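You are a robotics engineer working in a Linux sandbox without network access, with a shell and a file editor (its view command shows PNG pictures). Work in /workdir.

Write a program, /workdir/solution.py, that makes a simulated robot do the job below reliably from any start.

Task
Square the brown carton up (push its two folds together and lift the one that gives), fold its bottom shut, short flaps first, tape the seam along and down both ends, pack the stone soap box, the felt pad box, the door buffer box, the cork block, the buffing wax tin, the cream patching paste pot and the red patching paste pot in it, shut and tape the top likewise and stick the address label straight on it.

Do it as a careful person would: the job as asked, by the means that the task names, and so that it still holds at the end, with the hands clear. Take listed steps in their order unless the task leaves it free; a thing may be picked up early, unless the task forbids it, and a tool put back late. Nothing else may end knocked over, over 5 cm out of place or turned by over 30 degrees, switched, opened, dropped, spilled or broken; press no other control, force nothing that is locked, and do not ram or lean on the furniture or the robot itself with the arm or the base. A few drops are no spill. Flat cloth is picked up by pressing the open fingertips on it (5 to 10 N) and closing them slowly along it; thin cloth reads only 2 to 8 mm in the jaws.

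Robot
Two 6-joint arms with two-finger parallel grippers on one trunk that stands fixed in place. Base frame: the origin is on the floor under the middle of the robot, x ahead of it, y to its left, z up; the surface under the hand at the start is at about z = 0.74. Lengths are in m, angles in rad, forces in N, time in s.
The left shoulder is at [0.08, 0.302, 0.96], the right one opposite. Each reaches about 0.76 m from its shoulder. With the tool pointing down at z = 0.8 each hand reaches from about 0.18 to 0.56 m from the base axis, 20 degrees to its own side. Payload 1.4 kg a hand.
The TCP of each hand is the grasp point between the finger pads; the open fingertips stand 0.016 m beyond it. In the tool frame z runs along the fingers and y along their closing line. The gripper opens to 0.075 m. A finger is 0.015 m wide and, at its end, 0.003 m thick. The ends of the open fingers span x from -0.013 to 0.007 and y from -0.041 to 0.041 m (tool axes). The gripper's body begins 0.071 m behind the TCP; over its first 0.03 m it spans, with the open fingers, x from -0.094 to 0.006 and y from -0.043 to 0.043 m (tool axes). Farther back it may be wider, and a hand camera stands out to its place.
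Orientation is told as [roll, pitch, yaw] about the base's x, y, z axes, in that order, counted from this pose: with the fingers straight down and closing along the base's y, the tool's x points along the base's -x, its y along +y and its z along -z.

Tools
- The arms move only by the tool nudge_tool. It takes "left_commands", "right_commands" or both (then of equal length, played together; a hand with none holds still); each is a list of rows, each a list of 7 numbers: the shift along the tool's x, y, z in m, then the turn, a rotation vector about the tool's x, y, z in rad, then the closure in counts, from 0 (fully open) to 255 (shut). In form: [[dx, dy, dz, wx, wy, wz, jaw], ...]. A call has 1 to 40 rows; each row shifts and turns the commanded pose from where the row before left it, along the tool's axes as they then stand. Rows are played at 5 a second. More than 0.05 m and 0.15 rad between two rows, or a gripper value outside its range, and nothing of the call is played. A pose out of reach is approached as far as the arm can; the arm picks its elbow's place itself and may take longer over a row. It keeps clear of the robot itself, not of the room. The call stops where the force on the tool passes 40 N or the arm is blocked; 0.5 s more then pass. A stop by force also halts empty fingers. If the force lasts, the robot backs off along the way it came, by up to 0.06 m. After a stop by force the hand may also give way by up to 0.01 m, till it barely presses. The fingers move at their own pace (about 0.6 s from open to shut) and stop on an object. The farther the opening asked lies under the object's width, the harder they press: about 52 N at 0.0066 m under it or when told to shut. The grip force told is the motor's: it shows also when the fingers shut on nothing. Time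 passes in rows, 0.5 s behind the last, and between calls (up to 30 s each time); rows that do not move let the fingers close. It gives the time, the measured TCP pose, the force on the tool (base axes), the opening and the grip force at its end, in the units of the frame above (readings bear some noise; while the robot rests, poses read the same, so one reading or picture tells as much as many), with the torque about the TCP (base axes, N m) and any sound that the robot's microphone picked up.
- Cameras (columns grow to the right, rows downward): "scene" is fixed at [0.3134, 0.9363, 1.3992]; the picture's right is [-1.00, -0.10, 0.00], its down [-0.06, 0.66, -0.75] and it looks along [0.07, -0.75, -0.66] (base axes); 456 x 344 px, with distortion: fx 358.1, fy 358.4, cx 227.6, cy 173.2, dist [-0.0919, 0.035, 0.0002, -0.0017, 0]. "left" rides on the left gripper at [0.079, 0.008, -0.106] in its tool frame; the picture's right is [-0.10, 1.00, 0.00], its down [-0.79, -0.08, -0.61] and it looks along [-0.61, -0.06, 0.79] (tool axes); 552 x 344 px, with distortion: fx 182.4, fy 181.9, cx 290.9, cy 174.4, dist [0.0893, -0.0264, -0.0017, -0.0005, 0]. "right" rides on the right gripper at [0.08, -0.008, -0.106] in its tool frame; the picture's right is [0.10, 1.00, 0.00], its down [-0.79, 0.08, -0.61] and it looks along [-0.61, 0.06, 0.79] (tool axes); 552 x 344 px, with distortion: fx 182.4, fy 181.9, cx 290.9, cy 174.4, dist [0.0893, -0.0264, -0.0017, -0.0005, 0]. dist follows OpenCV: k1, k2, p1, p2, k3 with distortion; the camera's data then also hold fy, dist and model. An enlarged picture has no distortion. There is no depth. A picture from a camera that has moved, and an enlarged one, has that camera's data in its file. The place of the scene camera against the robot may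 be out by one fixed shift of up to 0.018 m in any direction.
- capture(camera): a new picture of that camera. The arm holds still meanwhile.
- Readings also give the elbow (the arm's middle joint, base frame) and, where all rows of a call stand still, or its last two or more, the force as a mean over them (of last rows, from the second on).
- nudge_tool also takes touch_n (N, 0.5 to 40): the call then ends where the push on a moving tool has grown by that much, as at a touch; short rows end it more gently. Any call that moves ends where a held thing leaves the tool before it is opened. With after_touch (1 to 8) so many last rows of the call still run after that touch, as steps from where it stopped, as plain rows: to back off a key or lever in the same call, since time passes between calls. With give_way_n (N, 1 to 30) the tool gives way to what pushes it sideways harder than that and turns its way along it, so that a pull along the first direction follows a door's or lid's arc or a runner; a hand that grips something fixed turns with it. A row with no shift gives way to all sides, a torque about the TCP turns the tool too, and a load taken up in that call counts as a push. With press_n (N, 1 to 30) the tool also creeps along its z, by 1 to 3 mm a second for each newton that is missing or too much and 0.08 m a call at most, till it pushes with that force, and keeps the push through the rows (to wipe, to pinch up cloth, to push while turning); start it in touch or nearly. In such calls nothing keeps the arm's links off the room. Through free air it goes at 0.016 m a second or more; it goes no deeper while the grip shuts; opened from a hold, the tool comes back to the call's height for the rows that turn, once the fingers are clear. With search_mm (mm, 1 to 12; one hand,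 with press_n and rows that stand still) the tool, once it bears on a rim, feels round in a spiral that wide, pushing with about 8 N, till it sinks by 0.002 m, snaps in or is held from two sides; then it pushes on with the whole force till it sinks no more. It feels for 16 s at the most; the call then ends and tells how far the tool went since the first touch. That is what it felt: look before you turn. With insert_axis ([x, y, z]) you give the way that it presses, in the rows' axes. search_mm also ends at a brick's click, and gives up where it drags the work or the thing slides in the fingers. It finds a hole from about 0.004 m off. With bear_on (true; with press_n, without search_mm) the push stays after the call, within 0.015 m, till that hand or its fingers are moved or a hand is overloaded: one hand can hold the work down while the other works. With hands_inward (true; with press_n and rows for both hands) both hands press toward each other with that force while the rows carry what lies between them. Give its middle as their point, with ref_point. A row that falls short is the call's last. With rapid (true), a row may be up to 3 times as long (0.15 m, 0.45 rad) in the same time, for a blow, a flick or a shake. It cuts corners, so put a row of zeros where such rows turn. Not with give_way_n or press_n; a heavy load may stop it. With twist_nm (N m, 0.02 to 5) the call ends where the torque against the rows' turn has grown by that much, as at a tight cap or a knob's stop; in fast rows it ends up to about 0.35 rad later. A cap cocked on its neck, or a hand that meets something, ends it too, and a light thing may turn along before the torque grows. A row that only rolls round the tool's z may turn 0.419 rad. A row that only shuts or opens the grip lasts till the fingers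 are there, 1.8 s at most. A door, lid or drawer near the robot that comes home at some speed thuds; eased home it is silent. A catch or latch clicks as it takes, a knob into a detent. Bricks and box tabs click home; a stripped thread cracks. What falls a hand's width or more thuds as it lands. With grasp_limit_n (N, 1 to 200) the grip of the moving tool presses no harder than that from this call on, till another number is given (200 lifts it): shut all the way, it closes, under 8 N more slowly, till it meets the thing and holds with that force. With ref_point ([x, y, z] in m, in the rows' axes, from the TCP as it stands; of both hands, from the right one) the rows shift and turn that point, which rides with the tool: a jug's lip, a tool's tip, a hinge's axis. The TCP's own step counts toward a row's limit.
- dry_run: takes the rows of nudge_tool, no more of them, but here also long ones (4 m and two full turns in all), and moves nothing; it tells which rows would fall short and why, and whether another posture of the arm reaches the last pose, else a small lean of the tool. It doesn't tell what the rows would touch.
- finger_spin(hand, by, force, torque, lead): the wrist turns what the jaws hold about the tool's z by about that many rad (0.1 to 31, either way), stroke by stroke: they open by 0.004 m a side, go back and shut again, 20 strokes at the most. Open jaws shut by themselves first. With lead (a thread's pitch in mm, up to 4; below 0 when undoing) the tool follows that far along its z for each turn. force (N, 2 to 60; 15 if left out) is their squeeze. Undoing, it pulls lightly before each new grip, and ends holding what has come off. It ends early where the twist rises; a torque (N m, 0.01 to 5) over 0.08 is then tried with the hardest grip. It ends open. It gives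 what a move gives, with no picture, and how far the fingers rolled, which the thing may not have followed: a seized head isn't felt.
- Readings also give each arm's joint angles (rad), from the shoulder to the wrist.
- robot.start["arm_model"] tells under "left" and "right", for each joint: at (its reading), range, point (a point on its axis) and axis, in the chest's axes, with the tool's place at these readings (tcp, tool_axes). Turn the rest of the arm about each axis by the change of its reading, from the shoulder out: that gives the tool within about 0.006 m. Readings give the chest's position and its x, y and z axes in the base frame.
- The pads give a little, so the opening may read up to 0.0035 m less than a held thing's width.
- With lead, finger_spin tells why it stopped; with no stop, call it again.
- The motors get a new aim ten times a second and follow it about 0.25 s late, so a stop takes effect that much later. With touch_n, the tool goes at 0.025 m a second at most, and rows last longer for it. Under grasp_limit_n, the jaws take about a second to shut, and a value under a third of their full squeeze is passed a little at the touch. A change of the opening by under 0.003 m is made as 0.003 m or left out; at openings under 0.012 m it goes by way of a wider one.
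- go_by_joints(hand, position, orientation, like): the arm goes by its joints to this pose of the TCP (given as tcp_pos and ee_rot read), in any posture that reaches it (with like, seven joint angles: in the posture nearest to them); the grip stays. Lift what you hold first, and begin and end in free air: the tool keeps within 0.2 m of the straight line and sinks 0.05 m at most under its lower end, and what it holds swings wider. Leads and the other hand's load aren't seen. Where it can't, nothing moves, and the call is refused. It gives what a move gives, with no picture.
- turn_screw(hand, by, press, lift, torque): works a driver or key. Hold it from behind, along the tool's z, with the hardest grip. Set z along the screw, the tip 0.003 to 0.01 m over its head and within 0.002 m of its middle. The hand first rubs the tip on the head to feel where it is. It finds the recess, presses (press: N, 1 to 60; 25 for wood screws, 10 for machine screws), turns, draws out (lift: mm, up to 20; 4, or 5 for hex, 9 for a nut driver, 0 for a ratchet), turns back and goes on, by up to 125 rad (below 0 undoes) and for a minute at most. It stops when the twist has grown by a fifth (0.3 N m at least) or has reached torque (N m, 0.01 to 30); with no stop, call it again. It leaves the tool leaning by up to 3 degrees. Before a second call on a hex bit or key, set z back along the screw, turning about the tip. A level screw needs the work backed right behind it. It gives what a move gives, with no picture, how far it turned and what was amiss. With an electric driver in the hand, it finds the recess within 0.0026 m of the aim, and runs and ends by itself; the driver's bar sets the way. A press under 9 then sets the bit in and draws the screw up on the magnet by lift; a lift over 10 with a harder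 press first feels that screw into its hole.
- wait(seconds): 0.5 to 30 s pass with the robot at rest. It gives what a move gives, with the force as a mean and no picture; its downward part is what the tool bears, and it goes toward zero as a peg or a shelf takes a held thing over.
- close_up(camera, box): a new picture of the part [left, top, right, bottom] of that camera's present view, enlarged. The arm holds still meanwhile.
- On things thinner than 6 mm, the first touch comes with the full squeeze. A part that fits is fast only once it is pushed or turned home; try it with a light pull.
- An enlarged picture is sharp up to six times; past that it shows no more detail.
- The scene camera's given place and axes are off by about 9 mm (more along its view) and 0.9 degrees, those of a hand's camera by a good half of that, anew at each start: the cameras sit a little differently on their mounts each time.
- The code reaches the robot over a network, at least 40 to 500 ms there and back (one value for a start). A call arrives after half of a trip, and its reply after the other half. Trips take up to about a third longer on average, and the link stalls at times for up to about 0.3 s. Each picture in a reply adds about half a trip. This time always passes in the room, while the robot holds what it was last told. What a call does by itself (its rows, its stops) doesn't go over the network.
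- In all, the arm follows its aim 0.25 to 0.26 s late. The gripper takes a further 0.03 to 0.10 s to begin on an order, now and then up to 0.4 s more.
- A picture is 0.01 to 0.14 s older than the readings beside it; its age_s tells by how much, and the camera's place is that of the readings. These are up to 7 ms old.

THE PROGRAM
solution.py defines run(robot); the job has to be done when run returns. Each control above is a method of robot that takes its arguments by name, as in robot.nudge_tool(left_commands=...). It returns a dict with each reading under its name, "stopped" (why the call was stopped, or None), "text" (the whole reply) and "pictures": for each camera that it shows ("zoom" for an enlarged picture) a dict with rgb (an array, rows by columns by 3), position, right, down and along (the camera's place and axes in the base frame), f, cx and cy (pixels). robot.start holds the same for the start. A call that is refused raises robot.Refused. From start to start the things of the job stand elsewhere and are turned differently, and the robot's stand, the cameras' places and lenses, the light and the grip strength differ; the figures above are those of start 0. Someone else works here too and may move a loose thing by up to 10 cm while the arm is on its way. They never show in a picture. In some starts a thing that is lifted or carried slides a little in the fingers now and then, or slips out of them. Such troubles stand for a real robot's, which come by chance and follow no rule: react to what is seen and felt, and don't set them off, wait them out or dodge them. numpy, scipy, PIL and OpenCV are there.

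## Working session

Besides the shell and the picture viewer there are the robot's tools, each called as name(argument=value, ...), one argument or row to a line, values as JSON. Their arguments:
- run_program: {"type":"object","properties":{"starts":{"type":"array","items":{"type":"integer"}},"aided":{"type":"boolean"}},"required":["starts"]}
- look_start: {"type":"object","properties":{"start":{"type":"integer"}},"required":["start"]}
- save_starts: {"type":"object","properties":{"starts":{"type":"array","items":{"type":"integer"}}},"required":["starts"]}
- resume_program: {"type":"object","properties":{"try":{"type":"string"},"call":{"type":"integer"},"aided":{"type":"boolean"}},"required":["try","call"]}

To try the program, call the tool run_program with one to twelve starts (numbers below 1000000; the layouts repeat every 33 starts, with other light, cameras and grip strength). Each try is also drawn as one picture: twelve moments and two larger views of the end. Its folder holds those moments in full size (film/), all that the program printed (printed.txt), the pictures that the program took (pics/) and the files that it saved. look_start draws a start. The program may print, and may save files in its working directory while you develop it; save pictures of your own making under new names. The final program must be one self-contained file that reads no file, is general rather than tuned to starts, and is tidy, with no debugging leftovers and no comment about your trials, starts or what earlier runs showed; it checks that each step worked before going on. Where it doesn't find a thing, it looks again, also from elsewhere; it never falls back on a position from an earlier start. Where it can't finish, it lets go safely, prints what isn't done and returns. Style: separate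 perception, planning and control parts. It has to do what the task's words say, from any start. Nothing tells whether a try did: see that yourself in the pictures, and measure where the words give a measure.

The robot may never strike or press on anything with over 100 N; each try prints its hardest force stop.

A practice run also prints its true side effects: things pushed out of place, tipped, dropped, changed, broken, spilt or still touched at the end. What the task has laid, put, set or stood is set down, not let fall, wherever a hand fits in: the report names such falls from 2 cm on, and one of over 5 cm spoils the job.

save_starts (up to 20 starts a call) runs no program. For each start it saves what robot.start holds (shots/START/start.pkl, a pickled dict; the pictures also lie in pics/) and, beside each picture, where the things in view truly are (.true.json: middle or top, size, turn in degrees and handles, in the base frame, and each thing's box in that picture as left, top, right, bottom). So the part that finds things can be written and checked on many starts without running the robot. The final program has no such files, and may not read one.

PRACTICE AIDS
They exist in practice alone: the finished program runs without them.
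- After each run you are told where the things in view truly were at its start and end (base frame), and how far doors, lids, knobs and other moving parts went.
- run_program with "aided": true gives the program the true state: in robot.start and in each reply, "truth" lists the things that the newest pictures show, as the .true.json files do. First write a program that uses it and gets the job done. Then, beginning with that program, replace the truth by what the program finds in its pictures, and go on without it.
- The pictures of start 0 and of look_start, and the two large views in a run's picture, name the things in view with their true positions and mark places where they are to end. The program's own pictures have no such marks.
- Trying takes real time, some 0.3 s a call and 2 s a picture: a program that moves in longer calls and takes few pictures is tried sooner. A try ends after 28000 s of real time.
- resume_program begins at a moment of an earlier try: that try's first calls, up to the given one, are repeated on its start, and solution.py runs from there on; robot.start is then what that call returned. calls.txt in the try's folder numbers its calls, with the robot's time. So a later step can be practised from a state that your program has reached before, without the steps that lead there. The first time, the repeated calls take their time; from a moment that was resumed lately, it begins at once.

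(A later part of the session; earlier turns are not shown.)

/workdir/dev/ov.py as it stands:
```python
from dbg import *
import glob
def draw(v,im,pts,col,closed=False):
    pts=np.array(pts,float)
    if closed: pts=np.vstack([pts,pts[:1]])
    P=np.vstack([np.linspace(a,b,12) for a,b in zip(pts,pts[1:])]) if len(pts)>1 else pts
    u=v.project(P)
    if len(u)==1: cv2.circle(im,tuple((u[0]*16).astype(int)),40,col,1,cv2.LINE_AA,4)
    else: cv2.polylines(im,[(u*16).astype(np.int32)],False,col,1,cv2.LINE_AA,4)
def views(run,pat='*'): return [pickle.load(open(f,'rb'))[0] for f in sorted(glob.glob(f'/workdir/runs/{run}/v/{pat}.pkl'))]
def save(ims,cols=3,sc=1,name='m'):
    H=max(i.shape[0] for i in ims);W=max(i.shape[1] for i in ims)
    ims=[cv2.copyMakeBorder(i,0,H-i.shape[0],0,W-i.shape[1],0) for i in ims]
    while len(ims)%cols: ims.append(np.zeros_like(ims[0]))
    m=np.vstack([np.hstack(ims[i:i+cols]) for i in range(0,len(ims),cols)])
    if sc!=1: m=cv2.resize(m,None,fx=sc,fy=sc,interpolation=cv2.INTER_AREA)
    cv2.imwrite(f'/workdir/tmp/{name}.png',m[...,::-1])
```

```bash
cd /workdir; cat src/50_planning.py
```

```text
# ======================================================================================================================
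# Planning
# ======================================================================================================================

# Postures for the first look round, (x, y, z, pitch, roll, spin) for the left and the right hand.
SURVEY = [
    ((0.36, 0.33, 0.98, 20, 0, 0), (0.36, -0.33, 0.98, 20, 0, 0)),
    ((0.42, 0.13, 0.89, 21, 7, 61), (0.35, -0.28, 0.93, 34, -7, 105)),
    ((0.35, 0.47, 1.0, 26, -8, 129), (0.36, -0.09, 0.9, 26, 3, 117)),
    ((0.44, 0.36, 0.93, 51, -18, 70), (0.45, -0.05, 0.89, 9, -5, 138)),
    ((0.43, 0.44, 0.97, 1, 23, -1), (0.47, 0.01, 0.99, 27, 23, 94)),
    ((0.35, 0.35, 0.96, 11, 42, -56), (0.41, -0.04, 0.92, 14, 30, 107)),
    ((0.49, 0.49, 1.02, 24, -3, -75), (0.52, 0.0, 0.9, 22, 2, 129)),
    ((0.33, 0.33, 0.95, 16, -25, -84), (0.33, -0.04, 0.95, 37, -5, 110)),
    ((0.4, -0.04, 0.98, 13, -23, 16), (0.37, -0.49, 0.99, 15, 9, 33)),
    ((0.33, 0.08, 0.99, 44, 14, -100), (0.42, -0.38, 1.02, 18, 26, -83)),
    ((0.38, 0.09, 0.93, 8, -23, -123), (0.43, -0.47, 0.92, 27, 24, -132)),
    ((0.48, -0.1, 0.99, 18, -36, -143), (0.39, -0.43, 0.92, 44, 12, -124)),
    ((0.53, 0.17, 1.0, 24, 0, 0), (0.53, -0.2, 1.0, 24, 0, 0)),
    ((0.52, 0.45, 1.0, 25, 0, 0), (0.51, -0.47, 1.0, 25, 0, 0)),
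]
REST = {hand: (np.array([0.36, 0.33 * SIDE[hand], 1.03]), facing(0, 35)) for hand in HANDS}
PAD, HOLD_DEPTH = np.array([-0.003, 0, 0.006]), 0.009      # the middle of the fingers' hold, and how far under a good's top
FOLD_OPENING = 0.022
FOLD_HEIGHT = CARD + END_WALL * sind(2)
OVERBEND = 138
FAR_TILT = -49                    # the gun's tilt that keeps its blade off the wall that the tape ends on


def ease(hand, pose):
    """How far a pose is from the arm's limits, or its camera from the trunk and the bench; under zero it can't be had."""
    camera = pose[0] + pose[1] @ CAMERA_CUBE
    return min(reach_margin(hand, pose), 10 * min(TRUNK.distances(camera) - 0.03, camera[2] - BENCH - 0.022))


def easiest(hand, ways, enough=0.15):
    """The first of these ways (lists of poses) that the arm follows with ease, or else the one it follows best."""
    best, most = None, -np.inf
    for way in ways:
        margin = min(ease(hand, pose) for pose in way)
        if margin > most:
            best, most = way, margin
        if margin > enough:
            break
    return best


def clearance(hand, pose, hull, blocks):
    middles, radii = arm_balls(hand, pose, hull)
    return min([(middles[:, 2] - BENCH - radii).min()] + [(block.distances(middles) - radii).min() for block in blocks])


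def within_reach(hand, pose):
    """This pose, or one near it with the joints inside their ranges."""
    return chain(hand, np.clip(solve_arm(hand, pose)[0], LIMITS[:, 0] + [0.12, 0.12, 0.7, 0.12, 0.12, 0.12], LIMITS[:, 1] - 0.12))[2]


def clear_way(hand, start, goal, hull, blocks):
    """Poses to swing through, the goal last, so that the arm and what it holds pass the blocks."""
    wanted = min(0.02, clearance(hand, start, hull, blocks), clearance(hand, goal, hull, blocks)) - 0.003
    homeward = unit(at_height(shoulder_of(hand) - (start[0] + goal[0]) / 2, 0))
    detours = [Z * up + homeward * back + cross(Z, homeward) * side for up in (0, 0.04, 0.08, 0.13, 0.2, 0.27)
               for back in (0, 0.05, 0.11) for side in (0, 0.08, -0.08)]
    best, most = None, -np.inf
    for detour in sorted(detours, key=norm):
        lifted = [within_reach(hand, shifted(end, detour)) for end in (start, goal)]
        for way in ([lifted[0], goal], [lifted[1], goal], [*lifted, goal]) if detour.any() else ([goal],):
            room = np.inf
            for pose in (pose for a, b in zip([start] + way, way) for pose in swing_poses(hand, a, b, 0.025, 0.135)):
                room = min(room, clearance(hand, pose, hull, blocks))
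                if room <= most:
                    break
            if room > most:
                best, most = way, room
            if most >= wanted:
                return best
    return best


def backed(pose, by):
    return pose[0] - pose[1][:, 2] * by, pose[1]


def drag_way(hand, start, end):
    """Shut fingertips on the flat carton, from one place of it to another."""
    along = 0.06 if hand == 'left' else -0.17
    places = [start.toward(end, part) for part in np.linspace(0, 1, 8)]
    return easiest(hand, ([with_point(place.at(along, 0, FLAT_TOP), facing(place.yaw, pitch, -roll * SIDE[hand]))
                           for place in places] for pitch in (0, -10, 10, 20, 30) for roll in (15, 25)))


def fold_way(flat, rise):
    """The right hand's pose for each angle of the end walls: one fingertip at the right fold, one over the top."""
    def pose(angle, pitch):
        fold = flat.at(-FLAT_LEFT - END_WALL * cosd(angle), 0, BENCH + CARD + END_WALL * sind(angle) + rise)
        axes = facing(flat.yaw, np.interp(angle, [30, 100], [0, pitch]), np.interp(angle, [20, 70], [28, 14]))
        return with_point(fold - Z * np.interp(angle, [2, 30], [0, 0.002]), axes, TIP - Y * FOLD_OPENING / 2)

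    pitches = (0, 10, 20, 30, 40)
    margins = [min(reach_margin('right', pose(angle, pitch)) for angle in (60, 90, 120, 145)) for pitch in pitches]
    pitch = pitches[int(np.argmax(np.minimum(margins, 0.2)))]
    return lambda angle: pose(angle, pitch)


def clamp_ways(steps, grip):
    """Both hands' ways to move the carton clamped by its end walls between their shut fingertips.

    Each step is a place on the bench and a tilt away from the robot about it; grip is (far, up) from that place."""
    def pose(hand, edge, tilt, pitch):
        inward = -SIDE[hand] * edge.left
        point = edge.at(SIDE[hand] * (HALF_LENGTH + CARD / 2 + FINGER_END[1]), grip[0] * cosd(tilt) + grip[1] * sind(tilt),
                        BENCH + grip[1] * cosd(tilt) - grip[0] * sind(tilt))
        ahead = edge.far * cosd(pitch) + Z * sind(pitch)
        return with_point(point, pointing(edge.far * sind(pitch) - Z * cosd(pitch) + inward * tand(28), -ahead))

    parts = np.linspace(0, 1, len(steps))
    pitches = [np.interp(parts, [0, 0.35, 0.9], marks) for marks in itertools.product((15, 30, 45, 0, 55), (10, 25), (15, 25, 35, 45))]
    return {hand: easiest(hand, ([pose(hand, *step, pitch) for step, pitch in zip(steps, series)] for series in pitches), 0.3)
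            for hand in HANDS}


def slide_steps(start, end, tilt=0.0):
    count = 2 + int(max(norm(end.centre - start.centre) / 0.012, abs(wrap(end.yaw - start.yaw)) / 4))
    return [(start.toward(end, part), tilt) for part in np.linspace(0, 1, count)]


def roll_steps(start, rolled, end, grip):
    """A quarter turn about the carton's far lower edge, which is brought from start to rolled, and then to end."""
    raised = np.degrees(np.arctan2(-grip[0], grip[1])) - 12
    return ([(start.toward(rolled, part), raised * min(1, 1.5 * part)) for part in np.linspace(0, 1, 13)] +
            [(rolled, tilt) for tilt in np.linspace(raised, 90, 19)[1:]] + slide_steps(rolled, end, 90)[1:])


def pinch_pose(hinge, yaw, tilt, rise):
    """The left hand, raised by rise degrees, on the edge of a long flap that points at the robot and tilt degrees up."""
    flap, back = (-heading(yaw) * cosd(angle) + Z * sind(angle) for angle in (tilt, rise))
    left = heading(yaw + 90)
    return hinge + flap * (FLAP - 0.02) + left * 0.012, pointing(-back * cosd(40) - left * sind(40), left)


def stand_way(lying, end, height):
    """The left hand's way to stand the lying carton up by its upper long flap, whose hinge ends that high."""
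    first = Place(lying.at(0, height - WALL / 2), lying.yaw)
    last = Place(end.at(0, -HALF_WIDTH - CARD / 2), end.yaw)
    way = []
    for tilt, rise, moved, turned_by, lift in ((0, 15, 0, 0, 0), (5, 15, 0, 0, 0), (16, 18, 0, 0, 0.002),
                                               (35, 37, 0.25, 0, 0.005), (55, 57, 0.6, 0, 0.01), (70, 72, 0.85, 0.3, 0.02),
                                               (85, 87, 1, 1, 0.015), (90, 92, 1, 1, 0.008), (90, 91, 1, 1, 0)):
        edge = Place(first.toward(last, moved).centre, first.toward(last, turned_by).yaw)
        hinge = edge.at(0, (2 * HALF_WIDTH + CARD / 2) * sind(tilt) - height * cosd(tilt),
                        BENCH + lift + height * sind(tilt) + (2 * HALF_WIDTH + CARD / 2) * cosd(tilt))
        way.append(pinch_pose(hinge, edge.yaw, tilt, rise))
    return way


class Flap:
    """How one hand's shut fingertips turn a flap, inward (sense 1) or outward, from the angle that it rests at.

    The left hand takes the left short flap and the far long one. Each hand reaches in from its own side with its camera
    outward: that way it fits between the long flaps."""

    def __init__(self, hand, carton, rim, short, rest, sense):
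        self.short, self.rest, self.sense = short, rest, sense
        self.end, self.aside = carton.left * SIDE[hand], carton.far
        if short:
            self.outward, self.hinge = self.end, carton.at(HALF_LENGTH * SIDE[hand], 0.02, rim - SHORT_DROP)
        else:
            self.outward, self.hinge = carton.far * SIDE[hand], carton.at(0, HALF_WIDTH * SIDE[hand], rim)
            if hand == 'right':
                self.end, self.aside = -carton.far, -carton.left

    def touch(self, turn):
        """The hand's pose on the flap turned that far, and the push that usually bends it on from there."""
        angle = self.rest + self.sense * turn
        lean, skew = (np.interp(angle, [90, 150], [38, 24]), 18) if self.short else (57, -12)
        axes = pointing(-Z - self.end * tand(lean) + self.aside * tand(skew), self.end)
        up, out = Z * cosd(angle) - self.outward * sind(angle), self.outward * cosd(angle) + Z * sind(angle)
        radius = np.interp(angle, [30, 150], [0.06, 0.054])
        point, face, lever = self.hinge + up * radius, out * self.sense, radius
        if self.sense * angle < 0 and self.sense > 0:
            point, face, lever = self.hinge + up * FLAP - Z * (FLAP - radius), self.outward, radius * cosd(angle / 2)
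        elif self.sense < 0:
            point = point + face * (FLAP - radius) * tand(max(0, lean + angle))
        corner = np.clip(-0.02 * face @ axes, -FINGER_END, FINGER_END)
        moment = np.interp(turn, [0, 10, 22, 35, 70, 150], [0, 0.7, 1, 1, 0.82, 0.66]) * (0.29 if self.short else 0.45)
        return with_point(point + face * CARD / 2, axes, TIP + corner), -face * moment / lever

    def turn_at(self, tip, aimed):
        """How far the flap is turned, from where the fingertips have got to when they were aimed at another turn."""
        position, axes = self.touch(aimed)[0]
        there, meant = (np.degrees(np.arctan2((self.hinge - point) @ self.outward, point[2] - self.hinge[2]))
                        for point in (tip, position + axes @ TIP))
        return aimed + self.sense * wrap(there - meant)


class Grasp:
    """The left hand on a good. The good squares itself to the jaws as they shut, so that roll and askew don't last.

    turn is from the good's length to the hand's heading, and shift is along that from its middle to the fingers."""

    def __init__(self, good, turn, pitch, shift, roll=0.0, askew=0.0):
        self.good, self.turn, self.pitch, self.shift, self.roll, self.askew = good, turn, pitch, shift, roll, askew
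        self.span = good.length if turn % 180 == 90 else good.width
        self.opening = min(OPEN, self.span / cosd(askew) + 0.014 * tand(abs(askew)) + 0.02)

    def taking(self, place):
        point = at_height(place.centre + heading(place.yaw + self.turn) * self.shift, BENCH + self.good.height - HOLD_DEPTH)
        return with_point(point, facing(place.yaw + self.turn + self.askew, self.pitch, self.roll), PAD)

    def corners(self):
        """The held good's outline at its foot and its top, in tool axes."""
        place = Place(ZERO, 0)
        position, axes = Grasp(self.good, self.turn, self.pitch, self.shift).taking(place)
        return (np.vstack([self.good.outline(place, BENCH + z) for z in (0, self.good.height)]) - position) @ axes

    def hull(self):
        corners = self.corners()[::6 if self.good.round else 1]
        return np.column_stack([corners + 0.2 * (corners.mean(0) - corners), np.full(len(corners), 0.01)])

    def setting(self, point, yaw, pitch, roll=0.0):
        """The hand's pose that has the good over a point, and its lowest edge level with it."""
        axes = facing(yaw, pitch, roll)
        position = with_point(point + heading(yaw) * self.shift, axes, PAD)[0]
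        return at_height(position, point[2] - (self.corners() @ axes[2]).min()), axes


class Slot:
    """Where a good goes in the open carton, and how the hand has to lean to fit in there."""

    def __init__(self, along, across, floor, pitch, roll, shift=0.0, on=None):
        self.along, self.across, self.floor, self.pitch, self.roll, self.shift = along, across, floor, pitch, roll, shift
        self.on = on

    def way(self, carton, grasp):
        """From over the flaps down to the slot."""
        def pose(part, z, pitch):
            return grasp.setting(carton.at(self.along * (0.6 + 0.4 * part), self.across * (0.5 + 0.5 * part), z),
                                 carton.yaw - 90, pitch, self.roll * (0.5 + 0.5 * part))

        return [easiest('left', ([pose(0, RIM['top'] + FLAP + 0.015, pitch)] for pitch in max(self.pitch, 5) + np.arange(0, 30, 5)))[0],
                pose(0, self.floor + 0.075, np.clip(self.pitch, 0, 28)), pose(0.2, self.floor + 0.04, min(self.pitch, 26)),
                pose(1, self.floor + 0.006, self.pitch), pose(1, self.floor, self.pitch)]


# The ends hold only low things: the short flaps swing far down into them as they are folded.
SLOTS = {SOAP: Slot(-0.066, -0.033, BENCH + 0.007, 28, -17, -0.01), CORK: Slot(-0.068, 0.035, BENCH + 0.007, 30, 18, -0.01),
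         FELT: Slot(0.008, -0.031, BENCH + 0.005, 5, -13, 0.012), TIN: Slot(0.004, 0.032, BENCH + 0.004, 3, 18),
         BUFFERS: Slot(0.07, 0.018, BENCH + 0.007, -9, 10, 0.014),
         CREAM_POT: Slot(0.006, -0.029, BENCH + 0.037, 10, -11, on=FELT), RED_POT: Slot(0.004, 0.03, BENCH + 0.034, 10, 12, on=TIN)}


def hover(pose):
    """A little over a pose of the left hand, and nearer where the arm wouldn't reach that."""
    homeward = unit(at_height(shoulder_of('left') - pose[0], 0))
    return easiest('left', ([shifted(pose, Z * 0.035 + homeward * back)] for back in (0, 0.006, 0.012, 0.018)), 0.06)[0]


def fits(pose, opening, blocks):
    """Whether the left hand can come down to this pose between the blocks."""
    if ease('left', pose) < (0.02 if pose[1][2, 2] > -0.7 else 0.08):
        return False
    middles, radii = arm_balls('left', pose, hand_hull(opening))
    return all((block.distances(middles) - radii).min() > 0.001 for block in blocks)


def find_grasp(good, place, blocks, to_pack):
    """The plainest grasp that fits: one that suits the good's slot, or else any that lifts it. None if there is none."""
    slot, radial = SLOTS[good], bearing(place.centre - shoulder_of('left'))
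    if to_pack:
        leans = [(slot.pitch + off, slot.shift, abs(off) / 8) for off in (0, 6, 12, 17, -6, -12)]
    else:
        leans = [(pitch, shift, abs(pitch - 15) / 20 - shift * 60) for pitch in range(0, 54, 4)
                 for shift in (0, -0.15 * good.length, -0.3 * good.length)[:3 - 2 * good.round]]
    if good.round:
        turns = [(radial - place.yaw + off, 0, abs(off) / 90) for off in range(-105, 120, 15)]
    else:
        turns = [(turn, askew, abs(askew) / 12 + abs(wrap(place.yaw + turn - radial)) / 180 + (turn % 180) / 60)
                 for turn in range(0, 360, 180 if to_pack or good.length > 0.065 else 90)
                 for askew in ((0, 15, -15, 30, -30) if turn % 180 == 0 else (0,))
                 if abs(wrap(place.yaw + turn + askew - radial)) < 115]
    choices = sorted((lean[2] + turn[2] + abs(roll) / 8, turn[0], *lean[:2], roll, turn[1])
                     for lean in leans for turn in turns for roll in ((0, 8, -8) if to_pack else (0, 8, -8, 16, -16)))
    for _, *choice in choices:
        grasp = Grasp(good, *choice)
        if fits(grasp.taking(place), grasp.opening, blocks):
            return grasp
    return None


def find_spot(grasp, spots, blocks, later_blocks, to_pack):
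    """Where on the bench to set a held good down: its place and the hand's pose. None if no spot will do.

    With to_pack it has to be ready for its slot there, once the later blocks stand too."""
    good = grasp.good
    pitch = grasp.pitch - np.clip(grasp.pitch - SLOTS[good].pitch, -8, 8)
    for spot in spots:
        radial = bearing(spot - shoulder_of('left'))
        for off in (0, 35, -35, 70, -70):
            place = Place(spot, radial + off - grasp.turn)
            outline = np.vstack([good.outline(place, BENCH), spot])
            if any(block.level_distances(outline).min() < 0.022 for block in blocks + later_blocks):
                continue
            pose = grasp.setting(spot, radial + off, pitch)
            if fits(pose, grasp.span + 0.02, blocks) and (not to_pack or fits(
                    Grasp(good, 0 if grasp.turn % 180 == 90 else grasp.turn, SLOTS[good].pitch + 6, SLOTS[good].shift).taking(place),
                    good.width + 0.02, blocks + later_blocks)):
                return place, pose
    return None


def handle_pose(gun, to_work):
    """The hand on the lying gun's handle: as it comes, or the other way round, as it has to be to work the gun."""
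    grip = WORK_GRIP if to_work else CARRY_GRIP
    return gun.at(HANDLE_LEFT, grip, HANDLE_HEIGHT), facing(gun.yaw, 10 * to_work, 0, 180 * to_work)


def on_gun(left, far, to_work=True):
    """A point of the held gun's middle plane, in tool axes."""
    gun = Place(ZERO, 0)
    position, axes = handle_pose(gun, to_work)
    return axes.T @ (gun.at(left, far, GUN_HEIGHT) - position)


def roller_pose(carton, along, z, tilt):
    """The hand with the gun's roller over the seam, and the gun tilted from straight down toward the carton's left."""
    ahead = -Z * cosd(tilt) + carton.left * sind(tilt)
    gun = np.column_stack([ahead, cross(ahead, carton.far), -carton.far])
    return with_point(carton.at(along, 0, z), gun @ handle_pose(Place(ZERO, 0), True)[1], on_gun(*ROLLER_AT))


def seam_pose(carton, along, z):
    """The left hand's open fingertips on both long flaps."""
    def pose(lean):
        return with_point(carton.at(along, 0, z), pointing(-Z - carton.left * tand(lean), carton.left))

    return easiest('left', ([pose(lean)] for lean in (30, 25, 20, 15, 10, 0)))[0]


def steady_pose(carton, z):
    """The left hand's shut fingertips on the shut carton's far flap, with the arm low and out of the gun's way."""
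    return easiest('left', ([with_point(carton.at(0.045, 0.051, z + 0.003), facing(yaw, 75, 0, 90))]
                            for yaw in (-90, -82, -75, -65)))[0]


def flap_pinch(carton, rim):
    """The left hand from above on the standing near flap."""
    return carton.at(0, -HALF_WIDTH, rim + FLAP - 0.02), facing(carton.yaw - 90, 30)


def view_pose(point, axes, distance):
    """The hand's pose, with these axes, that has a point in the free middle of its camera's view."""
    return with_point(point, axes, CAMERA + distance * np.array([-sind(10), 0, cosd(10)]))
```

```bash
cd /workdir; cat src/60_job.py
```

```text
# ======================================================================================================================
# The job
# ======================================================================================================================

class Job:
    def __init__(self, robot):
        self.rig = Rig(robot)
        self.eyes = Eyes(self.rig)
        self.blocks, self.held = {}, {}

    def travel(self, hand, pose, opening=None):
        """A path through free air to this pose, round the things on the bench."""
        path = self.rig.path(hand)
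        hull = hand_hull(max(path.opening, opening or 0, self.rig.width(hand)))
        if hand in self.held:
            hull = np.vstack([hull, self.held[hand]])
        for via in clear_way(hand, path.pose, pose, hull, list(self.blocks.values())):
            path.swing(via, opening=opening, push=ZERO)
        return path

    def swing(self, opening=None, **poses):
        """Through free air to these poses."""
        return self.rig.play(*[self.rig.path(hand).swing(pose, opening=opening) for hand, pose in poses.items()])

    def survey(self):
        rig = self.rig
        calibration = Calibration(rig.arms)
        for poses in SURVEY:
            rig.play(*[rig.path(hand).swing((pose[:3], facing(0, *pose[3:]))).hold() for hand, pose in zip(HANDS, poses)])
            for hand in HANDS:
                calibration.add(rig.look(hand))
                if sum(mark[0] == hand for mark in calibration.marks) < 4:
                    calibration.add_fingers(rig.look(hand, FINGER_BOX))
        if calibration.solve() > 0.0015:
            raise Trouble("the hand cameras' pictures of the bench don't agree")
        for hand in HANDS:
            rig.arms[hand].goal = rig.pose(hand)
        self.eyes.overview = calibration.views

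    def drag_flat(self, start, end):
        rig = self.rig
        ways = {hand: drag_way(hand, start, end) for hand in HANDS}
        self.swing(0, **{hand: shifted(ways[hand][0], Z * 0.08) for hand in HANDS})
        paths = []
        for hand, way in ways.items():
            path = rig.path(hand).line(shifted(way[0], Z * 0.012)).line(way[0], rows=2).hold(2, push=-Z * 5)
            for pose in way[1:]:
                path.line(pose, rows=1 + int(norm(end.centre - start.centre) / 0.1))
            paths.append(path.hold().hold(push=ZERO).by(Z * 0.06))
        rig.play(*paths)

    def push_folds(self, flat, rise):
        """Push the folds together and lift the right one half way. Returns its poses by angle, or None if it didn't give."""
        rig = self.rig
        stop = with_point(flat.at(FLAT_LEFT + 0.008, 0, BENCH), facing(flat.yaw, 0, -35), TIP + Y * 0.003)
        beside = shifted(fold_way(flat, -FOLD_HEIGHT)(2), -flat.left * 0.014)

        def span():
            return norm(rig.tip('left') - rig.tip('right'))

        rig.play(rig.path('left').swing(shifted(stop, Z * 0.04), opening=0).line(stop, rows=4).hold(2, push=-Z * 3),
                 rig.path('right').swing(shifted(beside, Z * 0.04), opening=FOLD_OPENING).line(beside, rows=4)
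                 .hold(2, push=-Z * 5))
        at_fold = fold_way(Place(flat.at(0.012), flat.yaw), np.clip(rig.miss('right')[2], -0.006, 0.004) - 0.0015 + rise)
        rig.play(rig.path('right').hold(push=ZERO).line(shifted(at_fold(2), -flat.left * 0.024), rows=2)
                 .by(flat.left * 0.004, rows=2))
        rig.settle('right', tolerance=0.001)
        rig.play(rig.path('right').line(shifted(at_fold(2), flat.left * 0.014), rows=8))
        rig.play(rig.path('left').hold(3, push=-Z * 2 - flat.left * 7),
                 rig.path('right').line(at_fold(2), rows=3, push=flat.left * 7))
        flat_span, gave = span(), False
        if rig.miss('right') @ flat.left < 0.009:
            left, right = rig.path('left'), rig.path('right')
            for angle, squeeze in ((2, 14), (2, 21), (3, 28), (4, 30), (6, 30), (8, 28), (10, 24), (12, 20), (14, 17),
                                   (17, 14), (21, 11), (25, 9), (30, 8), (35, 7), (40, 7), (45, 7)):
                left.hold(push=-Z * 2 - flat.left * squeeze)
                right.through([at_fold(angle)], push=flat.left * squeeze - Z * np.interp(angle, [10, 40], [0, 2]))
            rig.play(left, right)
            gave = 0.014 < flat_span - span() < 0.04
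        if gave:
            return at_fold
        rig.play(rig.path('left').hold(8, push=ZERO).by(flat.left * 0.01 + Z * 0.04),
                 rig.path('right').line(shifted(at_fold(4), -flat.left * 0.005), rows=8, push=ZERO).by(-flat.left * 0.02)
                 .by(Z * 0.04))
        return None

    def raise_walls(self, flat, at_fold):
        """Go on from half way, and hold the walls past square until their creases have set."""
        rig = self.rig
        left, right = rig.path('left'), rig.path('right')
        for angle in range(50, 95, 5):
            squeeze = np.interp(angle, [45, 60, 90], [6, 4, 2.5])
            left.hold(push=-Z * 2 - flat.left * squeeze)
            right.through([at_fold(angle)], push=flat.left * squeeze - Z * np.interp(angle, [40, 80], [2, 6]))
        rig.play(left, right)
        rig.play(rig.path('left').by(flat.left * 0.015 + Z * 0.01, rows=3, push=ZERO).by(flat.left * 0.06 + Z * 0.14))
        rig.play(rig.path('right').through([at_fold(angle) for angle in np.linspace(95, OVERBEND, 10)], push=-Z * 4))
        rig.wait(15)
        right = rig.path('right').through([at_fold(angle) for angle in np.linspace(OVERBEND, 100, 8)], push=-Z * 2)
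        rig.play(right.hold(2, push=ZERO).by(Z * 0.03 - flat.left * 0.02, step=0.012).swing(REST['right']))

    def clamp(self, steps, grip, squeeze=7.0):
        """Take the carton by its end walls between the fingertips of both hands, and move it through the steps."""
        rig = self.rig
        ways = clamp_ways(steps, grip)
        outward = {hand: steps[0][0].left * SIDE[hand] for hand in HANDS}
        rig.play(*[self.travel(hand, shifted(ways[hand][0], outward[hand] * 0.03 + Z * 0.05), 0)
                   .line(shifted(ways[hand][0], outward[hand] * 0.015)) for hand in HANDS])
        rig.settle(*HANDS)
        rig.play(*[rig.path(hand).line(ways[hand][0], rows=3).hold(4, push=-outward[hand] * squeeze) for hand in HANDS])
        paths = {hand: rig.path(hand) for hand in HANDS}
        for left, right, (_, tilt) in list(zip(ways['left'], ways['right'], steps))[1:]:
            inward = unit(right[0] + right[1] @ TIP - left[0] - left[1] @ TIP) * squeeze
            down = Z * np.interp(tilt, [20, 35, 85, 90], [0, 1.5, 1.5, 0])
            paths['left'].through([left], push=inward - down)
            paths['right'].through([right], push=-inward - down)
        for hand, path in paths.items():
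            path.hold(2).hold(3, push=ZERO).by(steps[-1][0].left * SIDE[hand] * 0.025, rows=3).by(Z * 0.06)
        rig.play(*paths.values())

    def stand_up(self, lying, end, height):
        """Take the lying carton by its upper long flap and stand it with that end up."""
        rig = self.rig
        way = stand_way(lying, end, height)
        self.blocks['carton'] = lying_block(lying)
        rig.play(self.travel('left', shifted(way[0], lying.left * 0.02 - lying.far * 0.06), 0.06)
                 .line(way[0], step=0.015)
                 .line(way[1], rows=3, opening=0.02).line(way[2], rows=4, opening=0), grasp_limit_n=30)
        path = rig.path('left')
        for pose in way[3:]:
            path.line(pose, step=0.02, turn=0.08)
        rig.play(path.hold(2, push=-Z * 2).hold(push=ZERO))
        rig.play(rig.path('left').hold(3, opening=0.04).line(backed(way[-1], 0.06), step=0.02), grasp_limit_n=FULL_GRIP)
        self.blocks['carton'] = standing_block(end, BENCH + height + FLAP)
        rig.play(self.travel('left', REST['left']))

    def slide_by_flap(self, start, end, rim):
        """Move the standing carton by its near long flap."""
        rig = self.rig
        pose = flap_pinch(start, rim)
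        rig.play(self.travel('left', backed(pose, 0.06), 0.06))
        rig.settle('left')
        rig.play(rig.path('left').line(pose, step=0.02).hold(4, opening=0), grasp_limit_n=40)
        path = rig.path('left')
        for part in np.linspace(0, 1, 5)[1:]:
            path.line(flap_pinch(start.toward(end, part), rim), step=0.015, turn=0.06)
        rig.play(path)
        rig.settle('left')
        rig.play(rig.path('left').hold(3, opening=0.03).line(backed(path.pose, 0.06), step=0.02), grasp_limit_n=FULL_GRIP)
        self.blocks['carton'] = standing_block(end, rim + FLAP)

    def fold_pair(self, carton, rim, short, rest, peak, seconds):
        """Both hands bend two opposite flaps together, so that their pushes cancel, and hold them to set the creases.

        The arms are much softer than the creases are even, so each push is adjusted to how far its flap has come."""
        rig = self.rig
        sense, last = np.sign(peak - rest), abs(peak - rest)
        flaps = {hand: Flap(hand, carton, rim, short, rest, sense) for hand in HANDS}
        effort = {hand: 1.0 for hand in HANDS}

        def along(hand, turns, shares):
            path = rig.path(hand)
            for turn, share in zip(turns, shares):
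                pose, push = flaps[hand].touch(turn)
                path.through([pose], push=push * share * effort[hand])
            return path

        first = {hand: shifted(flaps[hand].touch(0)[0], flaps[hand].outward * sense * 0.018) for hand in HANDS}
        rig.play(*[self.travel(hand, shifted(first[hand], Z * 0.045), 0).line(first[hand]) for hand in HANDS])
        rig.settle(*HANDS)
        rig.play(*[rig.path(hand).line(flaps[hand].touch(0)[0], rows=3) for hand in HANDS])
        aimed, target = 0, 20
        for _ in range(16):
            turns = np.linspace(aimed, target, int(abs(target - aimed) / 5) + 2)[1:]
            rig.play(*[along(hand, turns, np.ones(len(turns))) for hand in HANDS])
            aimed = target
            reached = {hand: flaps[hand].turn_at(rig.tip(hand), aimed) for hand in HANDS}
            behind = min(reached.values())
            if aimed == last and behind > last - (6 if peak > 120 else 10):
                break
            for hand in HANDS:
                effort[hand] = np.clip(effort[hand] + 0.012 * (aimed - reached[hand]), 0.5, 1.7)
            target = np.clip(behind + (15 if behind < 45 else 28), aimed, last)
        rig.wait(seconds)
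        turns = np.linspace(aimed, aimed - (70 if peak > 120 else 45), 10)[1:]
        rig.play(*[along(hand, turns, np.linspace(0.6, 0, 9) ** 2).by(Z * 0.06) for hand in HANDS])

    def pick(self, grasp, place):
        """Returns whether the good is in the hand."""
        rig = self.rig
        pose = grasp.taking(place)
        rig.play(self.travel('left', hover(pose), grasp.opening))
        rig.settle('left')
        rig.play(rig.path('left').line(pose, step=0.012))
        rig.settle('left', tolerance=0.003)
        rig.play(rig.path('left').hold(6, opening=0), grasp_limit_n=30)
        rig.arms['left'].carried = [(Z * GOOD_WEIGHT, TIP)]
        rig.play(rig.path('left').line(hover(hover(pose)), rows=5))
        del self.blocks[grasp.good.name]
        self.held['left'] = grasp.hull()
        return abs(rig.width('left') - grasp.span) < 0.007

    def set_down(self, grasp, place, pose):
        rig = self.rig
        rig.play(self.travel('left', hover(pose)))
        rig.settle('left')
        rig.arms['left'].carried = []
        rig.play(rig.path('left').line(shifted(pose, -Z * 0.001), step=0.008).hold(2).hold(3, opening=min(OPEN, grasp.span + 0.02))
                 .line(hover(pose), step=0.015))
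        del self.held['left']
        self.blocks[grasp.good.name] = grasp.good.block(place)

    def put_in(self, grasp, carton):
        rig = self.rig
        way = SLOTS[grasp.good].way(carton, grasp)
        rig.play(self.travel('left', way[0]).line(way[1], step=0.02))
        rig.settle('left')
        rig.arms['left'].carried = []
        path = rig.path('left')
        for pose in way[2:]:
            path.line(pose, step=0.01, turn=0.06)
        rig.play(path.hold(2))
        path = rig.path('left').hold(3, opening=grasp.span + 0.009).line(backed(way[-1], 0.02), rows=3)
        for pose in way[-3::-1]:
            path.line(pose, step=0.02)
        rig.play(path)
        del self.held['left']

    def take_gun(self, gun, to_work):
        rig = self.rig
        pose = handle_pose(gun, to_work)
        rig.play(rig.path('right').swing(shifted(pose, Z * 0.09), opening=0.065).line(shifted(pose, Z * 0.045)))
        rig.settle('right')
        rig.play(rig.path('right').line(pose, step=0.015).hold(3, opening=0))
        rig.arms['right'].carried = [(Z * GUN_WEIGHT, on_gun(-0.01, 0, to_work))]
        rig.play(rig.path('right').by(Z * 0.04, rows=5))

    def lay_gun(self, gun, to_work):
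        rig = self.rig
        pose = handle_pose(gun, to_work)
        rig.play(rig.path('right').swing(shifted(pose, Z * 0.04)).line(pose, step=0.008))
        rig.arms['right'].carried = []
        rig.play(rig.path('right').hold(3).hold(3, opening=0.065).by(Z * 0.09))

    def run_tape(self, carton, top):
        """With the gun in hand: up the right wall, along the seam and down the left wall.

        The tape only sticks where the roller bears on it, so the left hand holds the flaps down and the carton still."""
        rig = self.rig
        end = HALF_LENGTH + CARD / 2 + ROLLER
        rig.arms['right'].push_point = on_gun(*ROLLER_AT)

        def roll(*stations):
            """Through stations (along, height over the top, tilt, push along, push down). Returns where the roller is."""
            path = rig.path('right')
            for along, height, tilt, push, down in stations:
                path.line(roller_pose(carton, along, top + height, tilt), step=0.008, turn=0.06,
                          push=carton.left * push - Z * down)
            rig.play(path)
            position, axes = rig.pose('right')
            roller = position + axes @ on_gun(*ROLLER_AT)
            return (roller - carton.centre) @ carton.left, roller[2] - top

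        rig.play(self.travel('left', seam_pose(carton, 0.07, top + 0.07), 0.05),
                 self.travel('right', roller_pose(carton, -end - 0.03, top - TAIL, 0)))
        rig.settle(*HANDS)
        rig.play(rig.path('left').line(seam_pose(carton, 0.07, top + 0.04)).line(seam_pose(carton, 0.07, top), rows=8, push=-Z * 14))
        wall, _ = roll((-end, -TAIL, 0, 0, 0), (-end, -TAIL, 0, 3, 0), (-end, -TAIL, 0, 6, 0))
        wall, _ = roll((wall, -0.014, 0, 6, 0), (wall, -0.008, 0, 3, 0), (wall, -0.004, 0, 0.5, 0))
        _, level = roll((wall, 0.014, 0, 0, 0), (wall + 0.02, 0.015, 0, 0, 0), (wall + 0.02, ROLLER, 0, 0, 4),
                        (wall + 0.022, ROLLER, 0, 0.5, 8))
        _, level = roll((wall + 0.05, level, 0, 1, 9), (-0.03, level, 0, 1, 10))
        steady = steady_pose(carton, top)
        rig.play(rig.path('left').hold(3, push=ZERO).line(backed(rig.arms['left'].goal, 0.04), opening=0)
                 .swing(shifted(steady, Z * 0.04)).line(steady, rows=4).hold(5, push=-Z * 20))
        wall += 2 * end
        _, level = roll((0.03, level, -18, 0.5, 9), (wall - 0.035, level, FAR_TILT, 0.5, 8))
        roll((wall - 0.016, level, FAR_TILT, 0, 6.5))
        roll((wall - 0.016, level, FAR_TILT, 0, 2), (wall - 0.016, level, FAR_TILT, 0, 0), (wall, level - 0.002, FAR_TILT, 0, 0),
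             (wall + 0.002, level - 0.02, FAR_TILT, 0, 1))
        wall, _ = roll((wall, level - 0.02, FAR_TILT, -3, 1), (wall, level - 0.02, FAR_TILT, -6, 1))
        roll((wall, level - ROLLER - TAIL, FAR_TILT, -6, 1))
        roll((wall, level - ROLLER - TAIL, FAR_TILT, -2, 0), (wall + 0.01, level - ROLLER - TAIL, FAR_TILT, 0, 0))
        rig.play(rig.path('right').line(roller_pose(carton, wall + 0.01, top + 0.05, -15), step=0.015)
                 .line(roller_pose(carton, 0, top + 0.08, 0)))
        rig.play(rig.path('left').hold(3, push=ZERO).by(Z * 0.03).line(backed(shifted(steady, Z * 0.03), 0.06)))
        rig.arms['right'].push_point = TIP
```

```bash
cd /workdir; cat dev/dbg.py dev/ds.py dev/t_det.py dev/build.py; cat solution.py
```

```text
import time,pickle,os,sys,json,traceback
import job
from job import *
np.set_printoptions(precision=4,suppress=True,linewidth=200)
_log=[None]
def log(*a):
    if _log[0] is None: _log[0]=open('log.txt','a')
    print(*a,file=_log[0],flush=True)
class D: sounds=True;n=0;T={};all=[];tag='';keep=True;verbose=False;split=0;strict=True;fix=(.009,.001,1.2)
_call=Rig.call;_look=Rig.look;_play=Rig.play
def note(r):
    for t in r.get('truth',[]):
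        t=dict(t)
        for k in ('centre','top'):
            if k in t: t[k]=(about_z(rad(D.fix[2]))@t[k]+[D.fix[0],D.fix[1],0]).round(4).tolist()
        if 'yaw' in t: t['yaw']+=D.fix[2]
        D.T[t['name'].replace('brown carton ','')]=dict(t,n=D.n)
    if 'truth' in r: D.all=r['truth']
def call(s,tool,**k):
    r=_call(s,tool,**k);D.n+=1;note(r)
    for l in r.get('text','').split('\n'):
        if l and ':' not in l[:45] and 'joints allow' not in l and tool not in('capture','close_up'): log(f'    #{D.n} NOTE',l)
    if r.get('heard') and D.sounds: log(f'    #{D.n} heard',r['heard'])
    return r
def look(s,camera,box=None):
    v=_look(s,camera,box)
    if D.keep:
        os.makedirs('v',exist_ok=True);nm=f"v/{D.n:03d}_{camera[0]}{'z' if box is not None else ''}_{sys._getframe(1).f_code.co_name[:12]}"
        cv2.imwrite(nm+'.png',v.rgb[...,::-1]);pickle.dump((v,D.all),open(nm+'.pkl','wb'));v.name=nm
    return v
def play(s,*paths,**k):
    for p in paths:
        m=min(reach_margin(p.hand,r[0]) for r in p.rows)
        if m<0: log('  !! margin',p.hand,round(m,2),[np.degrees(solve_arm(p.hand,r[0])[0]).round() for r in p.rows if reach_margin(p.hand,r[0])==m][0])
        if m<-0.1 and D.strict: raise Exception('margin')
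    fr=sys._getframe(1)
    n=max(len(p.rows) for p in paths)
    if D.split and n>D.split and fr.f_code.co_name!='swing':
        import copy
        for i in range(0,n,D.split):
            qs=[copy.copy(p) for p in paths]
            for q in qs: q.rows=q.rows[i:i+D.split] or q.rows[-1:]
            ok=_play(s,*qs,**k)
            if not ok or i+D.split>=n: break
            show(s,f' .{i+D.split}',[p.hand for p in paths])
    else: ok=_play(s,*paths,**k)
    if not ok: log(f'  STOP #{D.n} {fr.f_code.co_name}:{fr.f_lineno}',s.stop[:150])
    tag=fr.f_code.co_name
    for p in paths:
        a=s.arms[p.hand]
        if ok and not a.push.any():
            q=a.read_joints(s.reply);w,e=joint_torques(p.hand,q,a.loads())
            print(tag,p.hand,len(a.carried),*np.r_[q,solve_arm(p.hand,a.aim)[0]-q-e/MOTOR_STIFFNESS,a.lag,w].round(5),file=open('servo.txt','a'))
    if tag=='roll':
        L=fr.f_locals;p,R=s.pose('right');q=p+R@on_gun(*ROLLER_AT)-L['carton'].centre
        tag='roll %.0f %.0f %.0f'%(q@L['carton'].left*1e3,q@L['carton'].far*1e3,(q[2]+BENCH-L['top'])*1e3)
    if D.verbose: show(s,tag,[p.hand for p in paths],True)
    if not ok and D.strict and 'left the tool' not in s.stop and 'touch_n' not in k: s.look('scene');raise Exception('stop')
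    return ok
Rig.call=call;Rig.look=look;Rig.play=play
def state():
    o=[]
    for k,t in D.T.items():
        if t['n']>=D.n and 'now' in t and abs(t['now'])>2.5 and 'wall' not in k and not('bottom' in k and abs(t['now']-90)<1): o.append(f"{''.join(w[0] for w in k.split())}={t['now']:.0f}")
    if any(k.endswith('wall') and t['n']>=D.n for k,t in D.T.items()) and abs(shear())>3: o.append(f'W={90-shear():.1f}')
    t=D.T.get('brown carton')
    if t and t['n']>=D.n: o.append(f"|{[round(x*1000) for x in t['centre']]} y{t['yaw']:.0f} t{t['tilt']}")
    return ' '.join(sorted(o))
def show(g,tag='',hands=HANDS,st=True):
    o=f"#{D.n} t={g.reply['clock']:.0f} {tag}"
    for h in hands:
        p,R=g.pose(h)
        o+=f" {h[0].upper()}{(p*1000).round().astype(int).tolist()} e{(g.miss(h)*1000).round().astype(int).tolist()} F{np.round(g.reply[h+'_wrist_force']).astype(int).tolist()} w{g.width(h)*1000:.0f}"
    log((o+(' '+state() if st else '')).replace(', ',','))
def ckpt(obj,name):
    g=obj if isinstance(obj,Rig) else obj.rig
    rb,rp=g.robot,g.reply;g.robot=None;g.reply={k:v for k,v in rp.items() if k!='pictures'}
    pickle.dump((obj,D.n,D.T,D.all),open(f'ck_{name}.pkl','wb'));g.robot,g.reply=rb,rp
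    log('CKPT',name,'call',D.n,'t',rp['clock'])
def restore(robot,path):
    obj,D.n,D.T,D.all=pickle.load(open('/workdir/runs/'+path,'rb'))
    (obj if isinstance(obj,Rig) else obj.rig).robot=robot
    if not isinstance(obj,Rig):
        for k in ('blocks','held'): obj.__dict__.setdefault(k,{})
    return obj
def shear():
    ws=[(v['n'],v['now'] if 'back' not in k else 180-v['now']) for k,v in D.T.items() if k.endswith('wall')]
    return 90-max(ws)[1]
def t_flat():
    t=D.T['brown carton'];return Place(t['centre'],t['yaw']+90)
def t_lying():
    t=D.T['brown carton'];p=Place(t['centre'],wrap(t['yaw']+90,180));return Place(p.at(-0.0765*sind(shear())),p.yaw)
def t_stand():
    t=D.T['brown carton'];sh=shear();a=wrap(t['yaw']+90,180);fr=np.array(t['centre']);i=np.array(D.T['inside']['top'])
    s=np.sign((i-fr)@heading(a));return Place(fr+s*0.0765*heading(a-sh),a-sh/2)
def t_gun():
    t=D.T['red tape gun'];p=Place(t['centre'],t['yaw']);return Place(p.at(0.008,0.033),p.yaw)
def zoom(g,point,half,cam='scene'):
    v=g.lenses[cam] if cam=='scene' else g.look(cam)
    u=v.project(np.array(point,float));r=half*v.lens[0,0]/norm(point-v.position);H,W=v.rgb.shape[:2]
    return g.look(cam,[max(0,u[0]-r*1.3),max(0,u[1]-r),min(W,u[0]+r*1.3),min(H,u[1]+r)])
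def edge(c,d): return Place(c.at(0,d),c.yaw)
def t_up():
    t=D.T['brown carton'];a=t['yaw']+90
    return Place(np.array(t['centre'])-.0765*heading(a-shear()*0),a)
def fmt(p): return '(%.0f,%.0f,%.1f)'%(p.centre[0]*1e3,p.centre[1]*1e3,p.yaw)
def t_goods(T=None):
    out={}
    for t in (T or D.all):
        for g in GOODS[:5]:
            if t['name']==g.name: out[g]=t
    return out
def t_places(P):
    "update places of goods from the newest truth; pots by nearness"
    for t in D.all:
        g=next((g for g in GOODS if g.name==t['name']),None)
        if g is None and 'pot' not in t['name']: continue
        c=about_z(rad(D.fix[2]))@t['centre']+[D.fix[0],D.fix[1],0]
        if g is None:
            cand=[g for g in(CREAM_POT,RED_POT) if g in P]
            if not cand: continue
            g=min(cand,key=lambda g:norm((P[g].centre-c)[:2]))
            if norm((P[g].centre-c)[:2])>.06: continue
        if g in P: P[g]=Place(c,t['yaw']+D.fix[2]+90*(t['size'][0]<t['size'][1]))
def t_inside(c):
    o=[]
    for t in D.all:
        if any(w in t['name'] for w in('box','pot','tin','cork')):
            p=about_z(rad(D.fix[2]))@t['centre']+[D.fix[0],D.fix[1],0]-c.centre
            if norm(p[:2])<.13: o.append('%s(%.0f,%.0f,%.0f y%.0f t%d)'%(t['name'][:4],p@c.left*1e3,p@c.far*1e3,(p[2]-t['size'][2]/2)*1e3,wrap(t['yaw']+D.fix[2]-c.yaw-90*(t['size'][0]>=t['size'][1]),180),t['tilt']))
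    return ' '.join(o)
from ov import *
import warnings;warnings.simplefilter('ignore')
def surveys(): return sorted(glob.glob('/workdir/runs/083_*/ck_survey.pkl')+glob.glob('/workdir/runs/1[0-9][0-9]_*/ck_survey.pkl')+glob.glob('/workdir/runs/09*/ck_survey.pkl'))
def load(f):
    j,n,T,A=pickle.load(open(f,'rb'));return j,A
def bench_tones(V):
    P=Chart((.3,.62),(-.55,.55),.006).points(BENCH);o={}
    for h in HANDS:
        o[h]=np.median(np.vstack([v.sample(P,tones(v,1))[(v.sample(P,lit(v).astype(np.uint8))>0)&(np.linalg.norm(P-v.position,axis=2)<2*(v.position[2]-BENCH))] for v in V if v.camera==h]),0).astype(np.float32)
    return o
def sights_of(j):
    V=j.eyes.overview
    for i,v in enumerate(V):
        if getattr(v,'other_arm',None) is None:
            o=V[i^1];s,t=j.rig.arms[v.camera].mount;v.tool=v.position-v.axes@t.T@s,v.axes@t.T
            v.other_arm=arm_balls(o.camera,j.rig.arms[o.camera].true_pose(o.joints,[]),hand_hull(.075))
    T={h:bench_tone([v for v in V if v.camera==h]) for h in HANDS};return [Sight(v,T[v.camera]) for v in V]
def tplace(t): return Place(t['centre'],t['yaw']+90*(t['size'][0]<t['size'][1]))
def rigid(a,b):
    a,b=np.array(a)[:,:2],np.array(b)[:,:2];ca,cb=a.mean(0),b.mean(0);H=(a-ca).T@(b-cb);th=np.arctan2(H[0,1]-H[1,0],H[0,0]+H[1,1])
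    return lambda p:Place(about_z(th)@(p.centre-[*ca,0])+[*cb,0],p.yaw+np.degrees(th))
def overlay(shape,s,place,im=None):
    v=s.view;im=v.rgb.copy() if im is None else im;R=about_z(rad(place.yaw));o=at_height(place.centre,0)
    e,pt=shape.seen_from(R.T@(v.position-o))
    for p,d in e: draw(v,im,[o+R@(p-d*shape.spacing*.25),o+R@(p+d*shape.spacing*.25)],(0,255,255))
    return im
def crop(im,v,p,half,size=220):
    u=v.project(p);r=half*v.lens[0,0]/max((p-v.position)@v.axes[:,2],.05);k=size/2/r
    return cv2.warpAffine(im,np.array([[k,0,size/2-k*u[0]],[0,k,size/2-k*u[1]]]),(size,size),flags=cv2.INTER_LINEAR)
from ds import *
AL=pickle.load(open('aligned.pkl','rb'));R={k:[] for k in FIGURES};ims=[]
for f in surveys():
    j,A=load(f);S=sights_of(j);P=AL[f];P['flat']=Place(P['flat'].at(-.075),P['flat'].yaw);o=f[18:25];t=time.time()
    for k,F in FIGURES.items():
        ch=Chart((.22,.82),(-.1,.66),.004) if k in [g.name for g in GOODS] else Chart((.22,.78),(-.65,-.05),.004) if k!='flat' else Chart((.1,.8),(-.4,.5),.006)
        C=F.candidates(S,ch,0,2 if k=='flat' else 6);d=[norm(c.place.centre-P[k].centre) for c in C];i=int(np.argmin(d));c=C[i];e=c.place.centre-P[k].centre
        other=max([x.score for x,dd in zip(C,d) if dd>.02]+[0])
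        R[k].append([e@P[k].far*1e3,e@P[k].left*1e3,wrap(c.place.yaw-P[k].yaw,180)*(F.swing>0),c.edges,c.colours,c.score,other,c.score-other])
        if d[i]>.005 or other>c.score-.1: o+=f' {k[:5]}:{d[i]*1e3:.0f}mm {c.score:.2f}/{other:.2f}'
    print(o,'%.0fs'%(time.time()-t))
for k,r in R.items():
    r=np.array(r);print('%-6s'%k[:6],'mean',r[:,:3].mean(0).round(1),'max',np.abs(r[:,:3]).max(0).round(1),'edges %.2f-%.2f col %.2f-%.2f score>%.2f other<%.2f gap %.2f'%(r[:,3].min(),r[:,3].max(),r[:,4].min(),r[:,4].max(),r[:,5].min(),r[:,6].max(),r[:,7].min()))
import glob,sys
src=''.join(open(f).read() for f in sorted(glob.glob('/workdir/src/*.py')))
open('/workdir/dev/job.py','w').write(src.rstrip()+'\n')
if 'final' in sys.argv: open('/workdir/solution.py','w').write(src.rstrip()+'\n')
import sys; sys.path.insert(0,'/workdir/dev')
from dbg import *
def run(robot):
    D.fix=(0,0,0);D.keep=False;note(robot.start);alls=[]
    old=job.Rig.look
    def look(s,*a):
        v=old(s,*a);alls.extend(D.all);return v
    job.Rig.look=look
    j=Job(robot);t=time.process_time();j.survey();log('cpu',time.process_time()-t)
    j.scene=j.rig.look('scene')
    D.all=list({(t['name'],tuple(np.round(t.get('centre',t.get('top')),2))):t for t in alls}.values())
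    ckpt(j,'survey')
```

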